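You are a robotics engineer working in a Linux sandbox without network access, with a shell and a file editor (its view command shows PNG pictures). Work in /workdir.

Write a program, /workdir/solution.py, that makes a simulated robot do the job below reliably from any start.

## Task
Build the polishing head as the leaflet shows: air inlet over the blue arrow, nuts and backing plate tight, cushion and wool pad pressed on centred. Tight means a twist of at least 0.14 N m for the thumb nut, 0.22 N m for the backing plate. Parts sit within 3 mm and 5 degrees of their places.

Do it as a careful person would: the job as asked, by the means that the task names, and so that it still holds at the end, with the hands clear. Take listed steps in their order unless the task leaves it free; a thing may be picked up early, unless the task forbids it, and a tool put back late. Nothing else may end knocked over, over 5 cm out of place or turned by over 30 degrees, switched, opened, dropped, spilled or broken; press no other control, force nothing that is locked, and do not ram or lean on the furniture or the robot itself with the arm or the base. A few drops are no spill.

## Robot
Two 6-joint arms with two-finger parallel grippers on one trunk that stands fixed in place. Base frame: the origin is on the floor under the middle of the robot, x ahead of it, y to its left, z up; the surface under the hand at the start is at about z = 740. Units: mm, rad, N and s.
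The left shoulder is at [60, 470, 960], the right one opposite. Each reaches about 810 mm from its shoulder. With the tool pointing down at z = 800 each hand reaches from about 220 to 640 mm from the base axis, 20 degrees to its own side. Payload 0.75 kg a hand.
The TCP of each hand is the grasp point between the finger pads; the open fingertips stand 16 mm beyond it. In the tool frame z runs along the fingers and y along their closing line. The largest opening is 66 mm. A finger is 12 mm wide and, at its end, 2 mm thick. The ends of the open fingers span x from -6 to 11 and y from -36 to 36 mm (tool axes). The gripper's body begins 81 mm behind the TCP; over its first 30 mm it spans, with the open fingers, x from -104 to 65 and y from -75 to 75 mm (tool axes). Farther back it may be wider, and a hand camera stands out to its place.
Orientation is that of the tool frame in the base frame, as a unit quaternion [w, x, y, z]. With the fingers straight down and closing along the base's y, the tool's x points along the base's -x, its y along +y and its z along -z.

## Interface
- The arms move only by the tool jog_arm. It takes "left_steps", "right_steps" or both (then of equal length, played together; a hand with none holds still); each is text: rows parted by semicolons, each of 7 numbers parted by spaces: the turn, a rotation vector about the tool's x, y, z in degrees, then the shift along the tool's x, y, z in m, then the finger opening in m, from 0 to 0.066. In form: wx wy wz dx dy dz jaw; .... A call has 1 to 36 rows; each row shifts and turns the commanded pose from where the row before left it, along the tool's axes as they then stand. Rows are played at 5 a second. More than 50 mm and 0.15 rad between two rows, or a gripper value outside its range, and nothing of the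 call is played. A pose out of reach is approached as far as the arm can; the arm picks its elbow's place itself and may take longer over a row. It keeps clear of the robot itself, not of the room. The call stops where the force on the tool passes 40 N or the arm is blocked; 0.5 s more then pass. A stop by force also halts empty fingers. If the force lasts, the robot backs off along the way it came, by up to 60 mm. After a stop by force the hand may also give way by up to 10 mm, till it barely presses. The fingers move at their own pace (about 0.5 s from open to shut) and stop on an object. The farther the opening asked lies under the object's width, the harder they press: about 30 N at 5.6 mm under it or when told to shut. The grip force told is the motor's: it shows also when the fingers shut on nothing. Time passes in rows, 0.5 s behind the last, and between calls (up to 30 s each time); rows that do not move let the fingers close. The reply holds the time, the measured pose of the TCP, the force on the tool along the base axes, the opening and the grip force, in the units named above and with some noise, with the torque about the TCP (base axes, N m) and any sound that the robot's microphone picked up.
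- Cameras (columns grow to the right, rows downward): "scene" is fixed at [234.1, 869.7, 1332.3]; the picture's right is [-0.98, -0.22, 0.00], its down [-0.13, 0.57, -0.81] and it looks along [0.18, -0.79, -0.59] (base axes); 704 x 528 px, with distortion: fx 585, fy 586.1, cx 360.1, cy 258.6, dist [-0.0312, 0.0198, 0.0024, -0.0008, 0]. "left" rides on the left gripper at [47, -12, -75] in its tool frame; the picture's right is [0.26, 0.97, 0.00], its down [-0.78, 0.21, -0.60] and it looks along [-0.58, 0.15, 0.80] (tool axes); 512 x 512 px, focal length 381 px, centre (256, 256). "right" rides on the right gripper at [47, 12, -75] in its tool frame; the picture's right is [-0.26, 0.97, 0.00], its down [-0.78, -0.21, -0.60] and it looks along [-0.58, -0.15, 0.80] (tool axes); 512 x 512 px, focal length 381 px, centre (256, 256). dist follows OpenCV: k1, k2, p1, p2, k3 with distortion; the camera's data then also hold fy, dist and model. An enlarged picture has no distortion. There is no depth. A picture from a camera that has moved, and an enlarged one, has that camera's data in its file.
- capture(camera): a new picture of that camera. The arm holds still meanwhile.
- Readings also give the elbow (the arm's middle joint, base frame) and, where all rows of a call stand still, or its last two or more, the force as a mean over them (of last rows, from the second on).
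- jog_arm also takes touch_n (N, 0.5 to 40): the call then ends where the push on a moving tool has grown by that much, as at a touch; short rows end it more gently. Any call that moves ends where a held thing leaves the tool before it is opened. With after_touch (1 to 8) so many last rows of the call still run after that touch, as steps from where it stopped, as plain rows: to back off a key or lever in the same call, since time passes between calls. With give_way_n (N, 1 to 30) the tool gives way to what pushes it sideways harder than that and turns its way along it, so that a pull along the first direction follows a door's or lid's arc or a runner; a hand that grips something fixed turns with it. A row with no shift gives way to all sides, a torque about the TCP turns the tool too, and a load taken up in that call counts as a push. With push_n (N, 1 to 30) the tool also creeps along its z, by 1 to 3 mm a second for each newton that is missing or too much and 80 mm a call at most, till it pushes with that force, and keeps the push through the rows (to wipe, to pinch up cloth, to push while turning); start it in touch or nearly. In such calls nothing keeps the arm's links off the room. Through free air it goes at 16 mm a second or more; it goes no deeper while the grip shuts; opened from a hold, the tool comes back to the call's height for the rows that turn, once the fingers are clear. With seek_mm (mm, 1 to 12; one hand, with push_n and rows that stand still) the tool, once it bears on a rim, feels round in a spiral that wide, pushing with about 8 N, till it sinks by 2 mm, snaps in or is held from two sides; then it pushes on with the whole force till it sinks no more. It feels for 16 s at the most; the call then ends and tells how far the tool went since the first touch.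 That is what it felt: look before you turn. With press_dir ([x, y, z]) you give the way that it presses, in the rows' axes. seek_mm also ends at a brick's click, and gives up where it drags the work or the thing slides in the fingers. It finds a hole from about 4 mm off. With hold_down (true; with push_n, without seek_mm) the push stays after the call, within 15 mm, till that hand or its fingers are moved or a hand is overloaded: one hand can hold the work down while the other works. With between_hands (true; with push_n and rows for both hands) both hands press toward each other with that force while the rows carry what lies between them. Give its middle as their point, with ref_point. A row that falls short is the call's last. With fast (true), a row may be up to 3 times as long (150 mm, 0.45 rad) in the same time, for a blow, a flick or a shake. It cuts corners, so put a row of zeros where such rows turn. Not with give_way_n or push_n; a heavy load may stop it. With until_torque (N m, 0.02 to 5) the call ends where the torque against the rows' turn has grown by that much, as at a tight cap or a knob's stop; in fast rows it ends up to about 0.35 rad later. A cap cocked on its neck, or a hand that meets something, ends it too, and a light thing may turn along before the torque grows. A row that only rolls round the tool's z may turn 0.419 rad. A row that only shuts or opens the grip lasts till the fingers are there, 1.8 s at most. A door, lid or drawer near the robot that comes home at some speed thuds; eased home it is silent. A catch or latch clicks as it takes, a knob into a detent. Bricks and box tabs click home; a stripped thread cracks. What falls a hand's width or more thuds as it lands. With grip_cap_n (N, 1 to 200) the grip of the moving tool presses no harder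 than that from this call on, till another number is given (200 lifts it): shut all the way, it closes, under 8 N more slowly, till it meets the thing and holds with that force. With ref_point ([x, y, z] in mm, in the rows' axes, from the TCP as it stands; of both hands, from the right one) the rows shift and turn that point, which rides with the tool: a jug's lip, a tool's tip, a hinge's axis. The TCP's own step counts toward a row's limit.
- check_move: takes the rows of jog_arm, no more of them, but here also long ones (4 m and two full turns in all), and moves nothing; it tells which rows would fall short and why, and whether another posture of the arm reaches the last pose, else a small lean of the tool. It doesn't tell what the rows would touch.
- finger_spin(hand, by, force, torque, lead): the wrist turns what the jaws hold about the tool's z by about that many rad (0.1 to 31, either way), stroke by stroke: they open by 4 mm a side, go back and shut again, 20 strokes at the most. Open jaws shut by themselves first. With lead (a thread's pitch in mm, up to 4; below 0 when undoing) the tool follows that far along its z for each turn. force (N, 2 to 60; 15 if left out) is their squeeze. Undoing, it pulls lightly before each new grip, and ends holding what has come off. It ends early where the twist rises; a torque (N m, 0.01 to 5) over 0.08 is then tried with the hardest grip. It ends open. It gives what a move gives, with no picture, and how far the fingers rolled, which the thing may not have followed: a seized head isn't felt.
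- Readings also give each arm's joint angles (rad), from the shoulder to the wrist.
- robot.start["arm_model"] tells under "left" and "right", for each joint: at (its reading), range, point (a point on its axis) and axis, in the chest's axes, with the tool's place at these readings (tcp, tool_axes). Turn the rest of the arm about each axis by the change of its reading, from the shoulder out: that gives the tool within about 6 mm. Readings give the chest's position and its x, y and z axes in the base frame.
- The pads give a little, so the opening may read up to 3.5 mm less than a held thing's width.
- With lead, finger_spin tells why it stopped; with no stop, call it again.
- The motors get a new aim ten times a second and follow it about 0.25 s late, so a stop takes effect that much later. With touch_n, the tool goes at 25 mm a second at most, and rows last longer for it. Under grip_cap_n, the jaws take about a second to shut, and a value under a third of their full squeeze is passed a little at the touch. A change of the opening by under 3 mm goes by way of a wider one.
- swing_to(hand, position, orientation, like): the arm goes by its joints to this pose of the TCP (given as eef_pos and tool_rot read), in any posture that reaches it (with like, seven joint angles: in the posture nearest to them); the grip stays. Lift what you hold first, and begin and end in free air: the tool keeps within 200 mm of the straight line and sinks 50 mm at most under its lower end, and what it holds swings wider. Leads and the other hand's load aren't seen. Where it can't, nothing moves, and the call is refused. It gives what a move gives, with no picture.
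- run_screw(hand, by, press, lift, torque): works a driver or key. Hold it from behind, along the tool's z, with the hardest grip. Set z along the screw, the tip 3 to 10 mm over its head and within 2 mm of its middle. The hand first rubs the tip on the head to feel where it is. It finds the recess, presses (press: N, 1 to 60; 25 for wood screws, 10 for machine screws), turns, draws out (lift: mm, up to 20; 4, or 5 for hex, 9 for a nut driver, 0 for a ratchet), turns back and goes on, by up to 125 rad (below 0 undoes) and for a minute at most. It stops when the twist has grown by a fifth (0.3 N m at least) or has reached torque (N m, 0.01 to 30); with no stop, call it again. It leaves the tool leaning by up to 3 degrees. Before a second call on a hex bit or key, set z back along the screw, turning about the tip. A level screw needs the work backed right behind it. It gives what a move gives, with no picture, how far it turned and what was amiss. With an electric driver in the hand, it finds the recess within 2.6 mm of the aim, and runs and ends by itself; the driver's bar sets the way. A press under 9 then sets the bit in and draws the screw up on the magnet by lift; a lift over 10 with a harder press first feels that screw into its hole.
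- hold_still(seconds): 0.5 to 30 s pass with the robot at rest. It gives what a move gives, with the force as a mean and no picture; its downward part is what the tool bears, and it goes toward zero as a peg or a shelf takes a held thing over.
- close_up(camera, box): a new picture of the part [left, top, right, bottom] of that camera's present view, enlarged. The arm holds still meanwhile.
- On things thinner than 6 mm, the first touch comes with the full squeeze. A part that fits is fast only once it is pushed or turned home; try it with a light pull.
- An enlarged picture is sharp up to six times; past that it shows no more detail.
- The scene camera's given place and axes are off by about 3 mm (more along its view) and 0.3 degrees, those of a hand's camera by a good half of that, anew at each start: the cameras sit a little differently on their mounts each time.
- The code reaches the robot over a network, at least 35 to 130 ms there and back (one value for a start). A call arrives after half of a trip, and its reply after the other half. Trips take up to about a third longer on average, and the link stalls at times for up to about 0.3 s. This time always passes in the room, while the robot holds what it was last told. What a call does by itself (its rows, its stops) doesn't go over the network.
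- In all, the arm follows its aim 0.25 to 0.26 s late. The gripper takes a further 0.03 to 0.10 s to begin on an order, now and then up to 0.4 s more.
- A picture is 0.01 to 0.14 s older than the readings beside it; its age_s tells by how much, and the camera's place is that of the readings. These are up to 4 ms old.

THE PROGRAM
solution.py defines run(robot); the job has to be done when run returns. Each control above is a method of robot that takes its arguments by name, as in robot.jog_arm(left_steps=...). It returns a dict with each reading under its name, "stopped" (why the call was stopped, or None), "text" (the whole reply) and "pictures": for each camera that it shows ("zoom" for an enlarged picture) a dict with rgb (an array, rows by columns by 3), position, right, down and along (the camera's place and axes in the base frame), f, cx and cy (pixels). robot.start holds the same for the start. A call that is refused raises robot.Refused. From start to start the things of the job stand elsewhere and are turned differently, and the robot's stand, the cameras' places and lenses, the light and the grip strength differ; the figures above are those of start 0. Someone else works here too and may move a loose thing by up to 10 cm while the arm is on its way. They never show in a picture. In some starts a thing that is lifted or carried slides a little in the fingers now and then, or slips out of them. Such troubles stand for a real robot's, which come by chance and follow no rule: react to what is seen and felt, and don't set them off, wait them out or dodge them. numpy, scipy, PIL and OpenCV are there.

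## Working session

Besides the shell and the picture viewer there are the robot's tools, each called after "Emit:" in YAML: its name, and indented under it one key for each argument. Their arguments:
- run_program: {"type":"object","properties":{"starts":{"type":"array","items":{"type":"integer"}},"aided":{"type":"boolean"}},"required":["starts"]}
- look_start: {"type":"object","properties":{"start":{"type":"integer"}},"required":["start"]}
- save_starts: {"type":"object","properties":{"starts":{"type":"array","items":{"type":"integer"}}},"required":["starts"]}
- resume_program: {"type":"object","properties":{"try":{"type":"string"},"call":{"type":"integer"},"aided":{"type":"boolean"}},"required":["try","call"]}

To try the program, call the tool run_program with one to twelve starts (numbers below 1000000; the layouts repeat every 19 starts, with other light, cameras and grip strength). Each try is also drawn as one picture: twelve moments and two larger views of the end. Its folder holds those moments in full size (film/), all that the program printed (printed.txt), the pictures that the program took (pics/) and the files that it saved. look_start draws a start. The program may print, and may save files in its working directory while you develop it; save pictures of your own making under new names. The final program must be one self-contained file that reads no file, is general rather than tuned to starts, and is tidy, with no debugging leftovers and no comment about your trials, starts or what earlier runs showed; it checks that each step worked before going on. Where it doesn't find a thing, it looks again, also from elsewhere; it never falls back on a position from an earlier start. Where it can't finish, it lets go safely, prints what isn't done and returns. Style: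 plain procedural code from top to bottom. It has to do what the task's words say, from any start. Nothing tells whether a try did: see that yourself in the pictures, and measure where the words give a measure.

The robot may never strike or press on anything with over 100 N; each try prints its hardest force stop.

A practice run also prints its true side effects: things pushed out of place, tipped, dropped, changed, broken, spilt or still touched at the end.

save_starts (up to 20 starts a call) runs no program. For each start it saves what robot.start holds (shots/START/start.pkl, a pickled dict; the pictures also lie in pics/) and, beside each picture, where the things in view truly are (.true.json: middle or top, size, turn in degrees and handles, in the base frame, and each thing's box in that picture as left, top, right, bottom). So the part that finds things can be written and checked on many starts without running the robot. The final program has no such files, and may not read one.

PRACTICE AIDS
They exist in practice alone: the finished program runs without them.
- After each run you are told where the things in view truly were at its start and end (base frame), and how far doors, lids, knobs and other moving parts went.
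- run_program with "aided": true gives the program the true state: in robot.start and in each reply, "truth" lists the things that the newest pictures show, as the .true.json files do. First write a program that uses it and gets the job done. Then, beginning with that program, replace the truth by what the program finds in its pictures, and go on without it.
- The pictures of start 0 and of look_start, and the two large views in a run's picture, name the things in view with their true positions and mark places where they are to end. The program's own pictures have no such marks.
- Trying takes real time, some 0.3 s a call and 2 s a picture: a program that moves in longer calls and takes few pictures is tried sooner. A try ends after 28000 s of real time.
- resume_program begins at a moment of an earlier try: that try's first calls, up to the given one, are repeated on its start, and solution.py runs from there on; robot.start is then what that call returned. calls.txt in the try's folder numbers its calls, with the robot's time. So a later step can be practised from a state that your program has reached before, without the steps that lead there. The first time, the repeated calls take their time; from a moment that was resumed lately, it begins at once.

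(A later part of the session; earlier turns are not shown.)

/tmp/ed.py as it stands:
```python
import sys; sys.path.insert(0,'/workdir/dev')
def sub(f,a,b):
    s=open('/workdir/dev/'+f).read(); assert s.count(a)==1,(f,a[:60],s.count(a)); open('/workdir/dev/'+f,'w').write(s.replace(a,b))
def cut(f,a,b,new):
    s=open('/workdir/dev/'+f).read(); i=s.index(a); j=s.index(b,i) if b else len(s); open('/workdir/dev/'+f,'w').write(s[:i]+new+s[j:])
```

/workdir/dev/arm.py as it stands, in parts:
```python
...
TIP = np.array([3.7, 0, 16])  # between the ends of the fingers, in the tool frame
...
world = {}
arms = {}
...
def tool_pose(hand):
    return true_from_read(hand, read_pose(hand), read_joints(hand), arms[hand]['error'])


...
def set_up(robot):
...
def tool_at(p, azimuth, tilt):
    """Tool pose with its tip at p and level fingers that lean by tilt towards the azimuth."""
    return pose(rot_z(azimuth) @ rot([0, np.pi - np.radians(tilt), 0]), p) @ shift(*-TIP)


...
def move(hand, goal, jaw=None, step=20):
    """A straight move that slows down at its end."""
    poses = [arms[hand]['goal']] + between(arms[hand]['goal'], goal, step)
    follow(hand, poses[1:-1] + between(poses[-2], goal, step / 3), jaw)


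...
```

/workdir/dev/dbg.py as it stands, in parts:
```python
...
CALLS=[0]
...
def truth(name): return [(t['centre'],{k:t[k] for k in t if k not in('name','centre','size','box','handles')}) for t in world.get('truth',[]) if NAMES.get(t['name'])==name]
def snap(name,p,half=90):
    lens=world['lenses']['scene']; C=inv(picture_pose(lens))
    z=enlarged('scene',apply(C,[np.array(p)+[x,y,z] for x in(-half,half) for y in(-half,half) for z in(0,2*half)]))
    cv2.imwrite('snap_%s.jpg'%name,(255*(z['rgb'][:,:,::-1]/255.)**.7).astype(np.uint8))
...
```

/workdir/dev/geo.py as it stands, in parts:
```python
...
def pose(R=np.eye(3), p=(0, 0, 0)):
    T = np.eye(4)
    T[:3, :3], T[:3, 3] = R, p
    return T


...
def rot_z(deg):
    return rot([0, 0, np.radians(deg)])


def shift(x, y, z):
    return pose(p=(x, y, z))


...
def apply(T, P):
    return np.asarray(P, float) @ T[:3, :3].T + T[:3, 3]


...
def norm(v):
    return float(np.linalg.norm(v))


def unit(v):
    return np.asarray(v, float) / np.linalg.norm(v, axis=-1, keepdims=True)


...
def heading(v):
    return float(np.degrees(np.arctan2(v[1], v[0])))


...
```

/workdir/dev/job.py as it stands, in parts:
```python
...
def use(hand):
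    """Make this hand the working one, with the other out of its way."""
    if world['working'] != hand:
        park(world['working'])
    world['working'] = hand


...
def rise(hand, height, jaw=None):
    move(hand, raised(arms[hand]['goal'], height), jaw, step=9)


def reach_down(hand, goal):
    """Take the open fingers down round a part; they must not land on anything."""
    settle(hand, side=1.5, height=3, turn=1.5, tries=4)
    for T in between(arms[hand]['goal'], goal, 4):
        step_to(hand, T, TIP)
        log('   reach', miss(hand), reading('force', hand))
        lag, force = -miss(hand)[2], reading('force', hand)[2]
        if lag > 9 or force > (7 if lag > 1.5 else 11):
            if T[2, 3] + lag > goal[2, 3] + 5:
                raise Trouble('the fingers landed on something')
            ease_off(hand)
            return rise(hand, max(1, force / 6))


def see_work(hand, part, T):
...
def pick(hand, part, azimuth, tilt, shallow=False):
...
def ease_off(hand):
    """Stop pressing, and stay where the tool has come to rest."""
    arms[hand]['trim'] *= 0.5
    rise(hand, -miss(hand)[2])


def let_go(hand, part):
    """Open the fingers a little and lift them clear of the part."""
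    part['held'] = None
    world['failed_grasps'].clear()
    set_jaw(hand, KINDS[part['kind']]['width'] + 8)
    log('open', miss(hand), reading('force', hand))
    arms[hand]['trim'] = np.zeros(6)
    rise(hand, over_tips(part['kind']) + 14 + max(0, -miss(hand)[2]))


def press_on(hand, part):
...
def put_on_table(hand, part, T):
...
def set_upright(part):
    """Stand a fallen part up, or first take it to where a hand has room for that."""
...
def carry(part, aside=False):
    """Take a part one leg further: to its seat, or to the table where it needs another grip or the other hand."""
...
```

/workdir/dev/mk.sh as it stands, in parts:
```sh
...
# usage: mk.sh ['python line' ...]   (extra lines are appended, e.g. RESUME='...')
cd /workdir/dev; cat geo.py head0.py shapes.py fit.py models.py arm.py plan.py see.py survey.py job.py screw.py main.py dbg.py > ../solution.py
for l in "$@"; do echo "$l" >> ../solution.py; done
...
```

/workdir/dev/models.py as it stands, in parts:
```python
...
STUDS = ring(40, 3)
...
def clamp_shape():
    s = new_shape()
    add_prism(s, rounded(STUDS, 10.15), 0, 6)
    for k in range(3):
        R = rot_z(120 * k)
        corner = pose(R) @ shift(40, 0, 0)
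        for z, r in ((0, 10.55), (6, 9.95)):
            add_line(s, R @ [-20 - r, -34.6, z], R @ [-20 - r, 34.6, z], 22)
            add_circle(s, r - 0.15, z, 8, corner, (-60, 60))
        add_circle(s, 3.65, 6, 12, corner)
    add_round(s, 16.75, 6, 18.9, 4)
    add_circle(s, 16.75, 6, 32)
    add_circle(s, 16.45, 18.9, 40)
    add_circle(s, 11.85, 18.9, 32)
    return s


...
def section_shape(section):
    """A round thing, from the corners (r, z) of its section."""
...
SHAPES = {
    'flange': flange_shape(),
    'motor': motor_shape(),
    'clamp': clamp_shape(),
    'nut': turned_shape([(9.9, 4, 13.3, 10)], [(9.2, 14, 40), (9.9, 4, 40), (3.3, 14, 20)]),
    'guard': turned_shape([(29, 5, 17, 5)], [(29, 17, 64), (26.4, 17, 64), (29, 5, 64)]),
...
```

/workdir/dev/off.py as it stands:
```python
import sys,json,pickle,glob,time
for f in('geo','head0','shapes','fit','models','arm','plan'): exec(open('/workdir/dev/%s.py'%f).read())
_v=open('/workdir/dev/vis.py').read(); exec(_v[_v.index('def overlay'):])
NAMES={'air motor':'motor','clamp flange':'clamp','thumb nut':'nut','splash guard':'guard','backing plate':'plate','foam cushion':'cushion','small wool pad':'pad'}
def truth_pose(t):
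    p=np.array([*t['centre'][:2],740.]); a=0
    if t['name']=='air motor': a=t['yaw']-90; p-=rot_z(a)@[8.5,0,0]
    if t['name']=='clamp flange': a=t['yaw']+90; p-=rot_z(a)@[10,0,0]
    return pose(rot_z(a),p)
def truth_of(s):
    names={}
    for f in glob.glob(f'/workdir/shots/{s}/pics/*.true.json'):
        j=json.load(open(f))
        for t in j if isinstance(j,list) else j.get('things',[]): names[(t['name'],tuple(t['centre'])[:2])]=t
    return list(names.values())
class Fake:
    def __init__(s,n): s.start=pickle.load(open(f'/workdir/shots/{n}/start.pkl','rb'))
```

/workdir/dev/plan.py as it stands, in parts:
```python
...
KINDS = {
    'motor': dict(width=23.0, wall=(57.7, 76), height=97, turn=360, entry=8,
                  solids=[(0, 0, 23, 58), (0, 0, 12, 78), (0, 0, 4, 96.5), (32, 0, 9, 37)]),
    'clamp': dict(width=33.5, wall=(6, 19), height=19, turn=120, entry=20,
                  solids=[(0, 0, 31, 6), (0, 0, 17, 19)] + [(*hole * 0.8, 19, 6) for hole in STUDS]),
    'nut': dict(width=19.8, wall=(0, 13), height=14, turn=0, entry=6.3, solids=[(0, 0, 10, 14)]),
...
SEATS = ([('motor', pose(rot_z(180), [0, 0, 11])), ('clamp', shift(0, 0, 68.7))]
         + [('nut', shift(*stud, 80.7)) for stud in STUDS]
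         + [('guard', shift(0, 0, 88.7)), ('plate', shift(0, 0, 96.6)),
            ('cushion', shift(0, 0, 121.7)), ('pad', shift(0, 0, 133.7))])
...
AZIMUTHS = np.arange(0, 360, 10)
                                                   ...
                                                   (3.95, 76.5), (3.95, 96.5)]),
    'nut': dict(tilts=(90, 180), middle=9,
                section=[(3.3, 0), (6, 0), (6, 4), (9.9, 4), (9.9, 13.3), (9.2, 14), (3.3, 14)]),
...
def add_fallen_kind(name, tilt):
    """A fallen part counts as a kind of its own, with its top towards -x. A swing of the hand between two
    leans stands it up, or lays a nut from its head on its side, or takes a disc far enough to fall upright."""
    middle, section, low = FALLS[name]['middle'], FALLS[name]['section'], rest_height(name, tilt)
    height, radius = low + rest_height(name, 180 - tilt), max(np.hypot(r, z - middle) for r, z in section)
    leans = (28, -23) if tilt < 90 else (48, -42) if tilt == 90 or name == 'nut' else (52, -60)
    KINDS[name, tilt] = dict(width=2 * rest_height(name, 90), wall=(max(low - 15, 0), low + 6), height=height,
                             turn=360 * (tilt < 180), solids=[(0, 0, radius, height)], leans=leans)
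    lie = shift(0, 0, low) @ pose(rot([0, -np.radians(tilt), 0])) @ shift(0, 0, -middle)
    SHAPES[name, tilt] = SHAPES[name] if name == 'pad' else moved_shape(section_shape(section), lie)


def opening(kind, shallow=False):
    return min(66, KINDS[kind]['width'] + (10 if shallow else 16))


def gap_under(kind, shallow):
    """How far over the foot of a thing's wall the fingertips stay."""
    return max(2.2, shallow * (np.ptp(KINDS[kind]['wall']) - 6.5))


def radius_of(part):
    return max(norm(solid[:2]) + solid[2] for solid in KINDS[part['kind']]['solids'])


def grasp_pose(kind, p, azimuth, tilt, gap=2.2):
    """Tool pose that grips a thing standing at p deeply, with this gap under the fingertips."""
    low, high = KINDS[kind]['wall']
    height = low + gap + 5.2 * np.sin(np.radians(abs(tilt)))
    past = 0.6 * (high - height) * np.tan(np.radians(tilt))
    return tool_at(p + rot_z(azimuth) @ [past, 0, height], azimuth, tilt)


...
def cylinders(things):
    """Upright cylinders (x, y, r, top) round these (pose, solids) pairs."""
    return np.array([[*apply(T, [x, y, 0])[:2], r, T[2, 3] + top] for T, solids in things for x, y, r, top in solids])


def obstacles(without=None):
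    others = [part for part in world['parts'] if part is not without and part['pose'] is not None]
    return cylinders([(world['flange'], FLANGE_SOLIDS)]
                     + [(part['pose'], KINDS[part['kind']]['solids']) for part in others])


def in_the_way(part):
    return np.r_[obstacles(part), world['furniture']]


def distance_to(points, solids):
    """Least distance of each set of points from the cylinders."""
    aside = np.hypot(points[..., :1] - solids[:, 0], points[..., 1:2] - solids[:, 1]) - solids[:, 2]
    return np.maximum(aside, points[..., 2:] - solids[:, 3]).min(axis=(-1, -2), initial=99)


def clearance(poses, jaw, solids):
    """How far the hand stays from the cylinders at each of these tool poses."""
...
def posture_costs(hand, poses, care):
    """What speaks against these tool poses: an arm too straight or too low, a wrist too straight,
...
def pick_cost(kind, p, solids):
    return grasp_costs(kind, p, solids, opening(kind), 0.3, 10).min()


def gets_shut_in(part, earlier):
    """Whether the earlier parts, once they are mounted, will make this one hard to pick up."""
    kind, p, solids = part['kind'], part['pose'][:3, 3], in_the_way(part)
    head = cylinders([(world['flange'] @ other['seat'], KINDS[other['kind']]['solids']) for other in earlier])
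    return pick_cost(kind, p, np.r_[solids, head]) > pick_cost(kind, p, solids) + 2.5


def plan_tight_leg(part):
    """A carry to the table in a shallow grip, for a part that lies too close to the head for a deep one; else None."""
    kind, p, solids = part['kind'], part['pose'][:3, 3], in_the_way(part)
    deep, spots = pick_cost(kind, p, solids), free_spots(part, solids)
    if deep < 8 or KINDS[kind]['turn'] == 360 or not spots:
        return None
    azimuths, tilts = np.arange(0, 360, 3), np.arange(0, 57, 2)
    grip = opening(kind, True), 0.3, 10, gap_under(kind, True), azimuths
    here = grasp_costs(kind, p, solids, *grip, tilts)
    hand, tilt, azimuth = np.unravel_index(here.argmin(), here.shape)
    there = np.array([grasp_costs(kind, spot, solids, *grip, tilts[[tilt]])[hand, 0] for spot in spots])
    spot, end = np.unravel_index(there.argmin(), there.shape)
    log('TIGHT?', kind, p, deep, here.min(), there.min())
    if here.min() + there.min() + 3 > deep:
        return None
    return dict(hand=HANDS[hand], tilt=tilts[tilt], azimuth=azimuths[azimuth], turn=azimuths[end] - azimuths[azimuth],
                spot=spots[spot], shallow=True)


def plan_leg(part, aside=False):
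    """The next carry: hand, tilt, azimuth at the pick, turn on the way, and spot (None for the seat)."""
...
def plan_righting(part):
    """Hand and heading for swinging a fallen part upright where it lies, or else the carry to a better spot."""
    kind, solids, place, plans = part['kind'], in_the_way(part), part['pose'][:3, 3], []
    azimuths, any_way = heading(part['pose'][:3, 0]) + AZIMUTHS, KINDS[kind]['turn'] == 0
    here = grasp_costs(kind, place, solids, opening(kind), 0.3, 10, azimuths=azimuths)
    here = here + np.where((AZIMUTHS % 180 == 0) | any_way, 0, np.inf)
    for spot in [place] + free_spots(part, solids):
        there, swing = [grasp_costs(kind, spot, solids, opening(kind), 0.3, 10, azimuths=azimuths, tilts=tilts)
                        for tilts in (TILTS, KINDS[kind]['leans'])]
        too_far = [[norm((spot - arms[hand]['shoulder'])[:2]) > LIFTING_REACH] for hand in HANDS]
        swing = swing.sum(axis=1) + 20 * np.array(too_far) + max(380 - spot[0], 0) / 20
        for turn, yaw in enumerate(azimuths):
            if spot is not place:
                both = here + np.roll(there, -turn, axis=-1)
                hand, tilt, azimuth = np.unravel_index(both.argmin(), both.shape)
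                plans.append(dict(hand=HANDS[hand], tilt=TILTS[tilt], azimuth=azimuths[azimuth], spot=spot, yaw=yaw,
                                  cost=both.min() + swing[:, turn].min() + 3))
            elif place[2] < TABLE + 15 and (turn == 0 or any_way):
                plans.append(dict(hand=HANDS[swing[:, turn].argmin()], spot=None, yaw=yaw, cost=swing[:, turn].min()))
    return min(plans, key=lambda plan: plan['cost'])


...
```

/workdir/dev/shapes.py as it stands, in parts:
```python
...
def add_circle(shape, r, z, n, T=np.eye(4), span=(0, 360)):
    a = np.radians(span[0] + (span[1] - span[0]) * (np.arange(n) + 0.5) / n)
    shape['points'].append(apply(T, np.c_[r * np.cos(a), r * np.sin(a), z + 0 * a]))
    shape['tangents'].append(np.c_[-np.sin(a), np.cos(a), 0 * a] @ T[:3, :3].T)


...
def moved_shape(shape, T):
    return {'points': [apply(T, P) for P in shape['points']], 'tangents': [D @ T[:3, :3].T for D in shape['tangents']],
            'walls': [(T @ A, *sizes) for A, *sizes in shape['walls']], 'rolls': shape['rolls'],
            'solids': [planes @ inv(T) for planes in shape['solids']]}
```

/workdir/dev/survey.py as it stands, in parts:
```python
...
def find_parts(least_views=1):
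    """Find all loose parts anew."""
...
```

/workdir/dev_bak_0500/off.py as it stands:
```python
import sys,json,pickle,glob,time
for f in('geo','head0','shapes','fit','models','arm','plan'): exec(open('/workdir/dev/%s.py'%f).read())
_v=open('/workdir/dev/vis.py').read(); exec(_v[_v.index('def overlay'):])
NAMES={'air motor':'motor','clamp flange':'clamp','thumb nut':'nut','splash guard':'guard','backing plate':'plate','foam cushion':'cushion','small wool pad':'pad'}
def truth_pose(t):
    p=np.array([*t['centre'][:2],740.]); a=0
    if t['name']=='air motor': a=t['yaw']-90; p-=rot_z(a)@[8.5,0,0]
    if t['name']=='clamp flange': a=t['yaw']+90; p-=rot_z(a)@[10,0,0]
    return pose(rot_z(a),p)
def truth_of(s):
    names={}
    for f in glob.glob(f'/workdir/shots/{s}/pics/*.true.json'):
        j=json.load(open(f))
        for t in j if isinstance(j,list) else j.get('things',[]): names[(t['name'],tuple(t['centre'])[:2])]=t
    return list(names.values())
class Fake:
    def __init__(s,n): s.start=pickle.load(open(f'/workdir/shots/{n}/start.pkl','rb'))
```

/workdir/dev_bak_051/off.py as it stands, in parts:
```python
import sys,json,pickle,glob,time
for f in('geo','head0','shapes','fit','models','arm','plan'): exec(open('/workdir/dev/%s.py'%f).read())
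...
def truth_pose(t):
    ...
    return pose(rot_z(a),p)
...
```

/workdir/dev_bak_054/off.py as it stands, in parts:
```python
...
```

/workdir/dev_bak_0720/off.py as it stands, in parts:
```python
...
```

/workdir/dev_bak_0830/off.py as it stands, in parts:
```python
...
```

```bash
cd /workdir; cat > /tmp/zone6.py <<'E'
exec(open('/workdir/dev/off.py').read())
import sys
set_up(Fake(14)); world.update(failed_grasps=[],furniture=np.zeros((0,4)),working='left')
AZ=np.arange(-130,131,3); TL=np.arange(16,57,2)
def best(kind,p,sol,depth,short):
    low,high=KINDS[kind]['wall']
    base=np.array([tool_at([-short*KINDS[kind]['width'],0,high-depth],0,t)@shift(-5.2,0,0) for t in TL])
    poses=shift(*p)@np.array([pose(rot_z(a)) for a in AZ])@base[:,None]
    good=np.minimum(posture_costs('left',poses,.3),posture_costs('right',poses,.3))<100
    if not good.any(): return -99
    return clearance(poses[good],min(66,KINDS[kind]['width']+9),sol).max()
for v in map(int,sys.argv[1:]):
  depth,short,exact=[(6.5,.03,0),(5,.12,0),(5,.12,1),(4,.17,1)][v]
  if exact: KINDS['clamp']['solids']=[(0,0,31,6),(0,0,17,19)]+[(*h*k,r,6) for h in STUDS for k,r in((1,11),(.8,15),(.5,21))]
  for fy,k in ((70,4),(70,8)):
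    F=shift(490,fy,740); kind=SEATS[k][0]
    parts=[dict(kind=n,name=n,seat=s,pose=F@s,seated=True) for n,s in SEATS[:k]]
    world.update(flange=F,parts=parts); sol=obstacles()
    print('room:',depth,short,exact,kind); ys=range(-10,111,10); print('     '+''.join('%4d'%y for y in ys))
    for x in (570,585,600,615,630):
        print('%4d '%x+''.join('%4s'%('#' if max(abs(x-490),abs(y-fy))<65+KINDS[kind]['width']/2 else '%d'%min(99,round(best(kind,np.array([x,y,740.]),sol,depth,short)))) for y in ys))
E
OMP_NUM_THREADS=1 python3 /tmp/zone6.py 0 2 > /tmp/z0.txt 2>&1 & OMP_NUM_THREADS=1 python3 /tmp/zone6.py 1 3 > /tmp/z1.txt 2>&1 ; wait; paste /tmp/z0.txt /tmp/z1.txt | expand -t 60
```

```text
room: 6.5 0.03 0 nut                                        room: 5 0.12 0 nut
      -10   0  10  20  30  40  50  60  70  80  90 100 110         -10   0  10  20  30  40  50  60  70  80  90 100 110
 570    5  -2  -4  -4  -4  -6  -6  -6  -4  -1  -2  -1  -1    570    7  -1  -3  -3  -3  -4  -5  -5  -3  -1   0   0   0
 585   14   8   4  -2  -1  -3   1   3   5   5   6   4   2    585   15  10   4  -2  -2   0   1   4   4   7   6   4   4
 600   21  18   9   1  -5  -3   3   7   8  11   8   9  13    600   22  19  11   2   0  -2   4   8  10  11   8  10  16
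 615   27  20   6  -1   0  -2  -2   6   7  12  13  17  24    615   29  23   9  -1  -2  -3   1   6  10  13  14  18  24
 630   26 -99  -5   1   2   4   4   4   8  13  19  23  27    630   30 -99  -9   1   3   4   3   4  10  15  19  23  30
room: 6.5 0.03 0 pad                                        room: 5 0.12 0 pad
      -10   0  10  20  30  40  50  60  70  80  90 100 110         -10   0  10  20  30  40  50  60  70  80  90 100 110
 570    #   #   #   #   #   #   #   #   #   #   #   #   #    570    #   #   #   #   #   #   #   #   #   #   #   #   #
 585    0  -4  -4  -5  -5  -7  -7  -7  -6  -4  -3  -2  -2    585    5  -2  -3  -3  -4  -5  -8  -6  -4  -3  -2  -2  -2
 600    8   3   1   0  -6  -5  -5  -1   1   3   5   5   5    600   11   7   2   1   1  -5  -2   0   2   5   4   4   4
 615   17   7   4  -2  -1  -2  -1   2   5   8   7   9  13    615   19  11   5   3  -3  -2   2   5   8   8   7   8  10
 630   17 -99  -9   1   2   5   4   4   7  10  12  15  18    630   22   6  -2   0   3   1   3   7  10  10  13  16  18
room: 5 0.12 1 nut                                          room: 4 0.17 1 nut
      -10   0  10  20  30  40  50  60  70  80  90 100 110         -10   0  10  20  30  40  50  60  70  80  90 100 110
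 570    7  -1  -3  -3  -3  -4  -5  -4  -2  -1   0   0   1    570    7  -1  -3  -3  -2  -3  -4  -3  -1  -1   1   0   0
 585   15  10   4  -2  -1   0   1   4   4   7   7   4   4    585   15  11   6  -1  -2   1   1   4   6   8   6   4   4
 600   22  19  11   2   0  -3   4   8  10  11   8  10  16    600   23  19  12   4   1  -1   7   8  11  10   9  10  16
 615   29  23   9   1  -2  -3   1   6  10  13  14  18  24    615   32  24  13  -1  -2  -3   2   6  12  13  14  18  24
 630   30 -99  -9   2   4   4   3   4  10  15  19  23  30    630   30 -22   0   2   3   3   4   7  10  15  19  27  31
room: 5 0.12 1 pad                                          room: 4 0.17 1 pad
      -10   0  10  20  30  40  50  60  70  80  90 100 110         -10   0  10  20  30  40  50  60  70  80  90 100 110
 570    #   #   #   #   #   #   #   #   #   #   #   #   #    570    #   #   #   #   #   #   #   #   #   #   #   #   #
 585    5  -2  -3  -3  -4  -5  -8  -5  -4  -3  -2  -2  -1    585    7  -1  -4  -3  -3  -4  -4  -5  -3  -2  -2  -1  -3
 600   11   7   2   1   1  -4  -2   0   3   6   5   4   4    600   12   7   0   0   0  -2  -1   1   4   5   4   3   2
 615   19  11   5   3  -3  -2   2   5   8   8   7   8  10    615   20  14   4   2  -4  -1   4   6  10   7   8  10  11
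 630   22   6   1   2   3   1   3   7  10  10  13  16  18    630   25  15   5   2   2   0   4   8  10  11  14  15  19
```

```bash
cd /workdir; grep -B14 -A3 "STOPPED" runs/055_start3/log.txt | grep -v "fit " | cut -c1-200; grep -A3 "STOPPED" runs/055_start9/log.txt runs/055_start11/log.txt | grep -E "STOPPED" | cut -c1-200; grep -E "LEG|TROUBLE|seated cush" runs/055_start11/log.txt | cut -c1-140 | tail -14
```

```text
248    reach [ 1.64 -0.65  3.93 -0.33 -0.67 -0.03] [-5.8, 3.8, 0.6]
249    reach [-1.68 -0.25  3.22  0.23 -0.08 -0.26] [1.6, -0.7, 0.9]
250    reach [-1.15  0.04  0.38  0.12 -0.05  0.15] [-0.5, 0.6, 1.2]
251    reach [-0.03 -0.55 -0.58  0.13 -0.18  0.28] [-4.3, 1.7, 1.6]
252    reach [ 1.1  -1.12  2.02 -0.15 -0.73  0.16] [-7.6, 4.4, 1.0]
253    reach [ 0.39 -0.62  1.39 -0.12 -0.75  0.06] [-7.9, 4.3, 1.3]
254    reach [-1.71  1.73 -2.    0.12  0.45  0.58] [1.9, -1.2, 1.5]
254    reach [-0.82  1.01 -3.82  0.09 -0.03  0.21] [0.1, 0.4, 1.0]
255    reach [ 0.41  0.6  -1.17  0.08 -0.32  0.11] [0.8, -0.8, 2.2]
255 grasp [ 0.41  0.6  -1.17  0.08 -0.32  0.11]
256 width 22.5 28.7 [ 1.25 -0.38  0.58 -0.33 -0.75  0.22]
258 draw in []
260 held motor 0.74 22.5 [-0.12 -0.78 -0.67 -0.22  0.37 -0.38]
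262 STOPPED jog_arm stopped in row 7 (left hand): the force on the tool passed its limit at 40  | 22.5 [610.69  79.74 801.83]
262 SOUND stops so far: 1, the hardest at 40 N
262 TROUBLE the left arm was stopped: stopped in row 7 (left hand): the force on the tool passed its limit at 40 N (the readings are from after the stop); the commanded pose is now the measured one
267 SOUND stops so far: 1, the hardest at 40 N
runs/055_start9/log.txt:426 STOPPED jog_arm stopped in row 8 (left hand): the held thing left the tool; the commanded p | 0.1 [510.59 207.17 817.32]
runs/055_start9/log.txt:534 STOPPED jog_arm stopped in row 1 (left hand): the held thing left the tool; the commanded p | 0.1 [386.88 238.22 762.24]
runs/055_start11/log.txt:300 STOPPED jog_arm stopped in row 15 (left hand): the held thing left the tool; the commanded  | 0.0 [388.7   63.09 845.2 ]
444 LEG nut {'hand': 'left', 'tilt': np.int64(20), 'azimuth': np.int64(290), 'turn': np.int64(40), 'spot': None}
490 LEG nut {'hand': 'left', 'tilt': np.int64(36), 'azimuth': np.int64(280), 'turn': np.int64(90), 'spot': None}
546 LEG nut {'hand': 'right', 'tilt': np.int64(28), 'azimuth': np.int64(60), 'turn': np.int64(350), 'spot': None}
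599 LEG guard {'hand': 'left', 'tilt': np.int64(12), 'azimuth': np.int64(250), 'turn': np.int64(50), 'spot': None}
664 LEG plate {'hand': 'left', 'tilt': np.int64(24), 'azimuth': np.int64(330), 'turn': np.int64(350), 'spot': None}
711 LEG cushion {'hand': 'right', 'tilt': np.int64(45), 'azimuth': np.int64(60), 'turn': np.int64(330), 'spot': None}
758 TROUBLE the work is not where it was
906 LEG cushion {'hand': 'left', 'tilt': np.int64(12), 'azimuth': np.int64(320), 'turn': np.int64(0), 'spot': None}
938 seated cushion 0.9 [-0.01  0.22  0.15 -0.02 -0.22  0.  ] [([490.0, 70.0, 873.0], 54.0, 0)]
956 TROUBLE the cushion does not cling
959 LEG cushion {'hand': 'left', 'tilt': np.int64(12), 'azimuth': np.int64(320), 'turn': np.int64(0), 'spot': None}
989 seated cushion 0.91 [ 0.3  -0.1   0.69  0.32  0.17  0.  ] [([490.0, 70.0, 874.0], 55.0, 0)]
1000 LEG pad {'hand': 'right', 'tilt': np.int64(8), 'azimuth': np.int64(30), 'turn': np.int64(30), 'spot': array([320.  ,   0.  , 741.88])}
1049 LEG pad {'hand': 'left', 'tilt': np.int64(16), 'azimuth': np.int64(300), 'turn': np.int64(20), 'spot': None}
```

```bash
cd /workdir; python3 tools/mont.py /tmp/m.png 3 380 runs/055_start0/fit050.jpg runs/055_start0/fit058.jpg runs/055_start0/fit060.jpg; cat dev/shapes.py | sed -n 1,64p; sed -n 1,57p dev/x5.py
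```

```text
# ---------------------------------------------------------------- shapes
# A shape holds sample points on its edges, round walls and rolled rims (whose
# outlines depend on the view) and convex solids that hide what lies behind them.

def new_shape():
    return {'points': [], 'tangents': [], 'walls': [], 'rolls': [], 'solids': []}


def add_line(shape, a, b, n):
    a, b = np.array(a, float), np.array(b, float)
    shape['points'].append(a + np.outer((np.arange(n) + 1.0) / (n + 1), b - a))
    shape['tangents'].append(np.tile(unit(b - a), (n, 1)))


def add_outline(shape, corners, z, n):
    for a, b in zip(corners, np.roll(corners, -1, axis=0)):
        add_line(shape, [*a, z], [*b, z], n)


def add_circle(shape, r, z, n, T=np.eye(4), span=(0, 360)):
    a = np.radians(span[0] + (span[1] - span[0]) * (np.arange(n) + 0.5) / n)
    shape['points'].append(apply(T, np.c_[r * np.cos(a), r * np.sin(a), z + 0 * a]))
    shape['tangents'].append(np.c_[-np.sin(a), np.cos(a), 0 * a] @ T[:3, :3].T)


def add_solid(shape, corners):
    shape['solids'].append(np.unique(ConvexHull(corners).equations.round(6), axis=0))


def add_prism(shape, corners, z0, z1):
    add_solid(shape, [[*c, z] for c in corners for z in (z0, z1)])


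def ring(r, n=24):
    a = np.arange(n) * 2 * np.pi / n
    return r * np.c_[np.cos(a), np.sin(a)]


def add_round(shape, r, z0, z1, n, T=np.eye(4)):
    """A cylinder; n points are sampled on each side of its outline."""
    add_solid(shape, apply(T, [[*c, z] for c in ring(r) for z in (z0, z1)]))
    shape['walls'].append((T, r, z0, z1, n))


def box(x0, x1, y0, y1):
    return np.array([[x0, y0], [x1, y0], [x1, y1], [x0, y1]], float)


def add_square(shape, half, straight, z, n):
    """The straight parts of a square with rounded corners."""
    for k in range(4):
        R = rot_z(90 * k)
        add_line(shape, R @ [half, -straight, z], R @ [half, straight, z], n)


def rounded(corners, r):
    return np.concatenate([c + ring(r, 12) for c in corners])


def moved_shape(shape, T):
    return {'points': [apply(T, P) for P in shape['points']], 'tangents': [D @ T[:3, :3].T for D in shape['tangents']],
            'walls': [(T @ A, *sizes) for A, *sizes in shape['walls']], 'rolls': shape['rolls'],
            'solids': [planes @ inv(T) for planes in shape['solids']]}
STOP_AT=20
_free=free_spots
def free_spots(part,solids): return _free(part,solids*[1,1,1,1]+[0,0,25,0]) or _free(part,solids)
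def make_room():
    rng=np.random.default_rng(int(abs(arms['right']['error'][0])*1e6))
    P=world['parts']
    def state(part): return [(t[0],t[1].get('tilt')) for t in truth(part['name'])]
    def drop(part):
        if part['pose'] is None: find_parts()
        if part['pose'] is None or part['kind']!=part['name']: return False
        world['fallen'].add(part['name'])
        if part['name']!='motor' and rng.random()<.5:
            for k in range(1+(part['name']=='nut')):
                part['kind']=(part['name'],180 if k==0 else 90); part['sure']=True
                if k:
                    find_parts(); part=next((p for p in P if p['name']=='nut' and p['kind']==('nut',90)),None)
                    if part is None: break
                    part['pose']=part['pose']@pose(rot_z(180)); part['sure']=True
                for _ in range(3):
                    if part['pose'] is not None: set_upright(part)
            call('capture',camera='scene'); log('DROPPED flip',state(part) if part else None); return True
        leg=plan_leg(part,True); hand=leg['hand']; use(hand); pick(hand,part,leg['azimuth'],leg['tilt'])
        spots=free_spots(part,in_the_way(part)); spots=[s for s in spots if s[0]>350 and s[1]*arms[hand]['side']>50] or [leg['spot']]
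        T=pose(rot_z(heading(part['pose'][:3,0])+leg['turn']),spots[rng.integers(len(spots))])
        h=rng.uniform(60,110); bring_over(hand,part,T,h)
        tip,turn,tilt=lean_of(hand,arms[hand]['goal'])
        for _ in range(20):
            new=tilt+rng.uniform(15,40)*rng.choice([-1,1]); G=tool_at(tip,outward(hand,tip)+turn,new)
            if posture_costs(hand,G[None],.3)[0]<5: go_by(hand,[],G,pace=0.4); break
        set_jaw(hand,66); part.update(held=None,pose=None)
        call('hold_still',seconds=2.0); call('capture',camera='scene')
        log('DROPPED',part['name'],'h',h,'tilt',new-tilt,state(part))
        rise(hand,40)
        return True
    def right(name):
        for _ in range(7):
            mine=[p for p in P if p['name']==name and not p['seated']]
            if any(p['pose'] is None for p in mine):
                find_parts(); call('capture',camera='scene')
                log('FOUND',[(p['kind'],None if p['pose'] is None else p['pose'][:2,3].round()) for p in mine],state(mine[0]))
            if any(p['pose'] is None for p in mine): return log('RESULT lost',name)
            part=max(mine,key=lambda p:(p['kind']!=name,-abs(p['pose'][0,3]-380)))
            if part['kind']==name:
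                leg=plan_leg(part,True); use(leg['hand'])
                travel(leg['hand'],raised(grasp_pose(name,part['pose'][:3,3],leg['azimuth'],leg['tilt']),over_tips(name)+20),safe_height(),opening(name))
                check_lie(leg['hand'],part); call('capture',camera='scene')
                return log('RESULT upright',name,state(part))
            set_upright(part)
        log('RESULT not upright',name)
    for k in (2,5,6,0):
        part=P[k]; name=part['name']; log('TEST',name,'calls',CALLS[0])
        try:
            if persist(drop,part,tries=3): persist(right,name,tries=6)
        except Trouble as t: log('RESULT trouble',name,t)
        for p in P:
            if p['name']==name and p['pose'] is None: p.update(seated=True)
        world['fallen'].discard(name) if all(p['kind']==name for p in P if p['name']==name) else None
```

View /tmp/m.png

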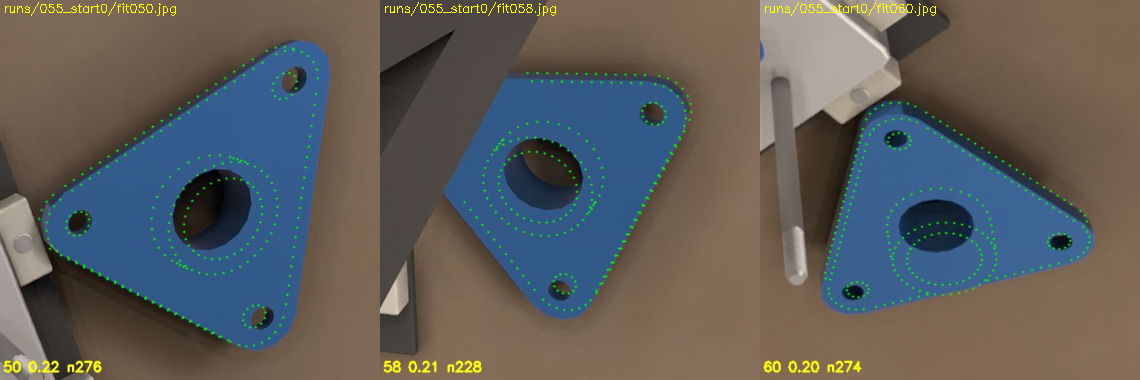

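```bash
cd /workdir/dev; python3 - <<'E'
exec(open('/tmp/ed.py').read())
sub('plan.py',"['wall']) - 6.5))","['wall']) - 5))")
sub('plan.py',"if deep < 8 or KINDS[kind]['turn'] == 360 or not spots:","if deep < 8 or KINDS[kind]['turn'] or not spots:")
sub('plan.py','for a part that lies too close to the head for a deep one; else None."""','for a round part too close to the head for a deep one; else None."""')
sub('models.py','''        add_circle(s, 3.65, 6, 12, corner)
''','''            add_circle(s, 3.65, z, 12, corner)
''')
sub('models.py','''    add_circle(s, 11.85, 18.9, 32)
''','''    add_circle(s, 11.85, 18.9, 32)
    add_circle(s, 11.85, 0, 32)
''')
sub('plan.py','''    'nut': dict(tilts=(90, 180), middle=9,''','''    'clamp': dict(tilts=(180,), middle=3, section=[(44.8, 0), (44.8, 6), (16.75, 19)]),
    'nut': dict(tilts=(90, 180), middle=9,''')
sub('plan.py','''    SHAPES[name, tilt] = SHAPES[name] if name == 'pad' else moved_shape(section_shape(section), lie)
''','''    SHAPES[name, tilt] = SHAPES[name] if name == 'pad' else moved_shape(section_shape(section), lie)
    if name == 'clamp':  # too wide for the fingers, so one of them goes into its hole and the other by its side
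        KINDS[name, tilt].update(width=21.5, aside=19.5, wall=(10.3, 24), turn=120, leans=(-20, 76),
                                 solids=[(0, 0, 31, height)] + [(*hole * 0.8, 19, height) for hole in STUDS @ [[0, -1], [1, 0]]])
        SHAPES[name, tilt] = moved_shape(SHAPES[name], pose(rot_z(90)) @ lie)
''')
sub('plan.py',"[past, 0, height], azimuth, tilt)","[past, KINDS[kind].get('aside', 0), height], azimuth, tilt)")
sub('plan.py',"azimuths, any_way = heading(part['pose'][:3, 0]) + AZIMUTHS, KINDS[kind]['turn'] == 0","azimuths, period = heading(part['pose'][:3, 0]) + AZIMUTHS, KINDS[kind]['turn'] or 10")
sub('plan.py',"np.where((AZIMUTHS % 180 == 0) | any_way, 0, np.inf)","np.where(AZIMUTHS % min(period, 180), np.inf, 0)")
sub('plan.py',"(turn == 0 or any_way):","AZIMUTHS[turn] % period == 0:")
sub('job.py','''def let_go(hand, part):
    """Open the fingers a little and lift them clear of the part."""
''','''def let_go(hand, part, back=0):
    """Open the fingers a little, draw them back by so much, and lift them clear of the part."""
''')
sub('job.py','''    arms[hand]['trim'] = np.zeros(6)
    rise(hand, over_tips''','''    arms[hand]['trim'] = np.zeros(6)
    if back:
        move(hand, shift(*-back * unit(arms[hand]['goal'][:2, 2]), 0) @ arms[hand]['goal'], step=5)
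    rise(hand, over_tips''')
sub('job.py','''    ease_off(hand)
    let_go(hand, part)
    part['pose'] = None
''','''    ease_off(hand)
    let_go(hand, part, 55 * (name == 'clamp'))  # the finger in its hole pulls the clamp flange over
    part['pose'] = None
''')
E
cat > x10.py <<'E'
# dev: turn the clamp over, and put one part into the head's shadow
import zlib
def make_room():
    global free_spots, STOP_AT
    rng=np.random.default_rng(zlib.crc32(np.round(world['robot'].start['left_eef_pos'],1).tobytes())+SEED)
    if any(p['pose'] is None for p in world['parts']): find_parts()
    if WHICH and not world.get('shadowed'):
        k=int(rng.choice(WHICH)); part=world['parts'][k]; kind=part['kind']
        STOP_AT={4:15,5:5,6:4,7:1,8:None}[k]
        for j,other in enumerate(world['parts']):
            if j and j!=k and gets_shut_in(other,world['parts'][:j]): carry(other,aside=True)
        solids=in_the_way(part); F=world['flange']
        head=cylinders([(F@o['seat'],KINDS[o['kind']]['solids']) for o in world['parts'][:k]])
        for _ in range(150):
            spot=F[:3,3]+[rng.uniform(85,145),rng.uniform(-80,80),0]
            if distance_to(spot[None],solids)<radius_of(part)+6 or norm(spot-world['parts'][0]['pose'][:3,3])<90: continue
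            if pick_cost(kind,spot,np.r_[solids,head])>25 and pick_cost(kind,spot,solids)<14:
                log('SHADOW',kind,spot)
                keep=free_spots; free_spots=lambda part,solids:[spot]
                leg=plan_leg(part,True); free_spots=keep
                use(leg['hand']); pick(leg['hand'],part,leg['azimuth'],leg['tilt'])
                put_on_table(leg['hand'],part,pose(rot_z(heading(part['pose'][:3,0])+leg['turn']),spot))
                break
        else: log('NO SHADOW SPOT',kind); STOP_AT=18
        world['shadowed']=True
    if FLIP:
        part=world['parts'][1]; KINDS['clamp',179]=dict(KINDS['clamp'],leans=(52,-60)); SHAPES['clamp',179]=SHAPES['clamp']
        part['kind']=('clamp',179); part['sure']=True
        for _ in range(3):
            if part['pose'] is not None: set_upright(part)
        world['fallen'].add('clamp'); call('capture',camera='scene'); log('FLIPPED',truth('clamp'))
_let_go=let_go; SN=[0]
def let_go(hand,part,back=0):
    p=apply(tool_pose(hand),TIP)*[1,1,0]+[0,0,740]; mine=part['kind']==('clamp',180) and back
    if mine: SN[0]+=1; snap('clamp%da'%SN[0],p,70)
    _let_go(hand,part,0 if part['kind']==('clamp',179) else back)
    if mine: snap('clamp%db'%SN[0],p,70); call('capture',camera='scene'); log('RIGHTED',truth('clamp'))
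_call3=call
def call(name,**a):
    if CALLS[0]>1350: raise SystemExit
    return _call3(name,**a)
WHICH=[4,4,5,6,7,8]; FLIP=True; SEED=1
E
cat > /tmp/t3.py <<'E'
exec(open('/workdir/dev/off.py').read())
log=lambda *a:None
set_up(Fake(0)); world.update(failed_grasps=[],furniture=np.zeros((0,4)),working='left')
add_fallen_kind('clamp',180); K=('clamp',180); print(KINDS[K])
P=np.concatenate(SHAPES[K]['points']); print(P.min(0).round(1),P.max(0).round(1))
for s in range(0,19,2):
    tr=truth_of(s); F=[t for t in tr if t['name']=='mounting flange'][0]; world['flange']=shift(*F['centre'][:2],740)
    world['parts']=[dict(kind=NAMES[t['name']],name=NAMES[t['name']],pose=truth_pose(t),seated=False) for t in tr if t['name'] in NAMES]
    c=[p for p in world['parts'] if p['kind']=='clamp'][0]; c['kind']=K
    r=plan_righting(c); print(s,c['pose'][:2,3].round(),{k:(np.round(v,1) if k!='hand' and v is not None else v) for k,v in r.items()}.values())
E
python3 /tmp/t3.py | sed 's/np\.\(float\|int\)64//g; s/dict_values//; s/array//g'
```

```text
{'width': 21.5, 'wall': (10.3, 24), 'height': (19.000000000000004), 'turn': 120, 'solids': [(0, 0, 31, (19.000000000000004)), ((0.0), (-32.0), 19, (19.000000000000004)), ((27.712812921102042), (15.999999999999995), 19, (19.000000000000004)), ((-27.712812921102028), (16.000000000000014), 19, (19.000000000000004))], 'leans': (-20, 76), 'aside': 19.5}
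[-45.  -50.3   0.1] [45.  30.6 19. ]
0 [336. 421.] (['left', None, (283.0), (10.5)])
2 [630. 159.] (['left', (39), (36.0), ([380., 120., 740.]), (46.0), (14.5)])
4 [413. 429.] (['left', None, (272.0), (5.7)])
6 [444. 394.] (['left', None, (245.0), (5.0)])
8 [654. 393.] (['left', (16), (-31.0), ([380., 240., 740.]), (59.0), (8.8)])
10 [545. 332.] (['left', (0), (26.0), ([320., 180., 740.]), (216.0), (12.5)])
12 [661. 348.] (['left', (28), (-60.0), ([380., 240., 740.]), (50.0), (10.0)])
14 [421. 307.] (['left', None, (56.0), (6.2)])
16 [516. 146.] (['left', (0), (6.0), ([380., 240., 740.]), (56.0), (8.5)])
18 [544. 487.] (['left', None, (99.0), (7.9)])
```

```bash
cd /workdir; ls; ls dev; cat dev/x10.py; cat dev/x2.py; cat dev/mk.sh; wc -l dev/*.py dev_bak_054/final_054.py
```

```text
__pycache__
dev
dev_bak_0045
dev_bak_0300
dev_bak_0500
dev_bak_051
dev_bak_054
dev_bak_0720
dev_bak_0830
dev_drag
pics
runs
shots
solution.py
start0
tools
arm.py
arm_old.py
dbg.py
e1.py
e10.py
e11.py
e12.py
e13.py
e14.py
e15.py
e16.py
e2.py
e3.py
e4.py
e5.py
e6.py
e7.py
e8.py
e9.py
e_common.py
final.py
fit.py
geo.py
head0.py
job.py
kin0.py
lib0.py
main.py
mk.sh
models.py
models0.py
models1.py
off.py
plan.py
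plantest.py
screw.py
see.py
shapes.py
sub.py
survey.py
vis.py
x1.py
x10.py
x2.py
x3.py
x4.py
x5.py
x6.py
x7.py
x8.py
x9.py
# dev: turn the clamp over, and put one part into the head's shadow
import zlib
def make_room():
    global free_spots, STOP_AT
    rng=np.random.default_rng(zlib.crc32(np.round(world['robot'].start['left_eef_pos'],1).tobytes())+SEED)
    if any(p['pose'] is None for p in world['parts']): find_parts()
    if WHICH and not world.get('shadowed'):
        k=int(rng.choice(WHICH)); part=world['parts'][k]; kind=part['kind']
        STOP_AT={4:15,5:5,6:4,7:1,8:None}[k]
        for j,other in enumerate(world['parts']):
            if j and j!=k and gets_shut_in(other,world['parts'][:j]): carry(other,aside=True)
        solids=in_the_way(part); F=world['flange']
        head=cylinders([(F@o['seat'],KINDS[o['kind']]['solids']) for o in world['parts'][:k]])
        for _ in range(150):
            spot=F[:3,3]+[rng.uniform(85,145),rng.uniform(-80,80),0]
            if distance_to(spot[None],solids)<radius_of(part)+6 or norm(spot-world['parts'][0]['pose'][:3,3])<90: continue
            if pick_cost(kind,spot,np.r_[solids,head])>25 and pick_cost(kind,spot,solids)<14:
                log('SHADOW',kind,spot)
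                keep=free_spots; free_spots=lambda part,solids:[spot]
                leg=plan_leg(part,True); free_spots=keep
                use(leg['hand']); pick(leg['hand'],part,leg['azimuth'],leg['tilt'])
                put_on_table(leg['hand'],part,pose(rot_z(heading(part['pose'][:3,0])+leg['turn']),spot))
                break
        else: log('NO SHADOW SPOT',kind); STOP_AT=18
        world['shadowed']=True
    if FLIP:
        part=world['parts'][1]; KINDS['clamp',179]=dict(KINDS['clamp'],leans=(52,-60)); SHAPES['clamp',179]=SHAPES['clamp']
        part['kind']=('clamp',179); part['sure']=True
        for _ in range(3):
            if part['pose'] is not None: set_upright(part)
        world['fallen'].add('clamp'); call('capture',camera='scene'); log('FLIPPED',truth('clamp'))
_let_go=let_go; SN=[0]
def let_go(hand,part,back=0):
    p=apply(tool_pose(hand),TIP)*[1,1,0]+[0,0,740]; mine=part['kind']==('clamp',180) and back
    if mine: SN[0]+=1; snap('clamp%da'%SN[0],p,70)
    _let_go(hand,part,0 if part['kind']==('clamp',179) else back)
    if mine: snap('clamp%db'%SN[0],p,70); call('capture',camera='scene'); log('RIGHTED',truth('clamp'))
_call3=call
def call(name,**a):
    if CALLS[0]>1350: raise SystemExit
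    return _call3(name,**a)
WHICH=[4,4,5,6,7,8]; FLIP=True; SEED=1
def run_down(part): pass
def tighten(part): pass
SEATS[-2:]=[(k,raised(T,4.9)) for k,T in SEATS[-2:]]
#!/bin/bash
# usage: mk.sh ['python line' ...]   (extra lines are appended, e.g. RESUME='...')
cd /workdir/dev; cat geo.py head0.py shapes.py fit.py models.py arm.py plan.py see.py survey.py job.py screw.py main.py dbg.py > ../solution.py
for l in "$@"; do echo "$l" >> ../solution.py; done
python3 -m py_compile ../solution.py
   313 dev/arm.py
   247 dev/arm_old.py
    71 dev/dbg.py
    19 dev/e1.py
    27 dev/e10.py
    11 dev/e11.py
    24 dev/e12.py
    17 dev/e13.py
    18 dev/e14.py
    15 dev/e15.py
    17 dev/e16.py
    28 dev/e2.py
    49 dev/e3.py
    12 dev/e4.py
    12 dev/e5.py
    28 dev/e6.py
    11 dev/e7.py
    21 dev/e8.py
    20 dev/e9.py
    20 dev/e_common.py
    18 dev/final.py
   183 dev/fit.py
    71 dev/geo.py
     4 dev/head0.py
   354 dev/job.py
    13 dev/kin0.py
    42 dev/lib0.py
    55 dev/main.py
   142 dev/models.py
    27 dev/models0.py
    57 dev/models1.py
    17 dev/off.py
   286 dev/plan.py
    19 dev/plantest.py
    91 dev/screw.py
   118 dev/see.py
    64 dev/shapes.py
     4 dev/sub.py
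   155 dev/survey.py
    60 dev/vis.py
     8 dev/x1.py
    42 dev/x10.py
     3 dev/x2.py
    13 dev/x3.py
    16 dev/x4.py
    57 dev/x5.py
    22 dev/x6.py
    27 dev/x7.py
    20 dev/x8.py
    12 dev/x9.py
  1788 dev_bak_054/final_054.py
  4768 total
```

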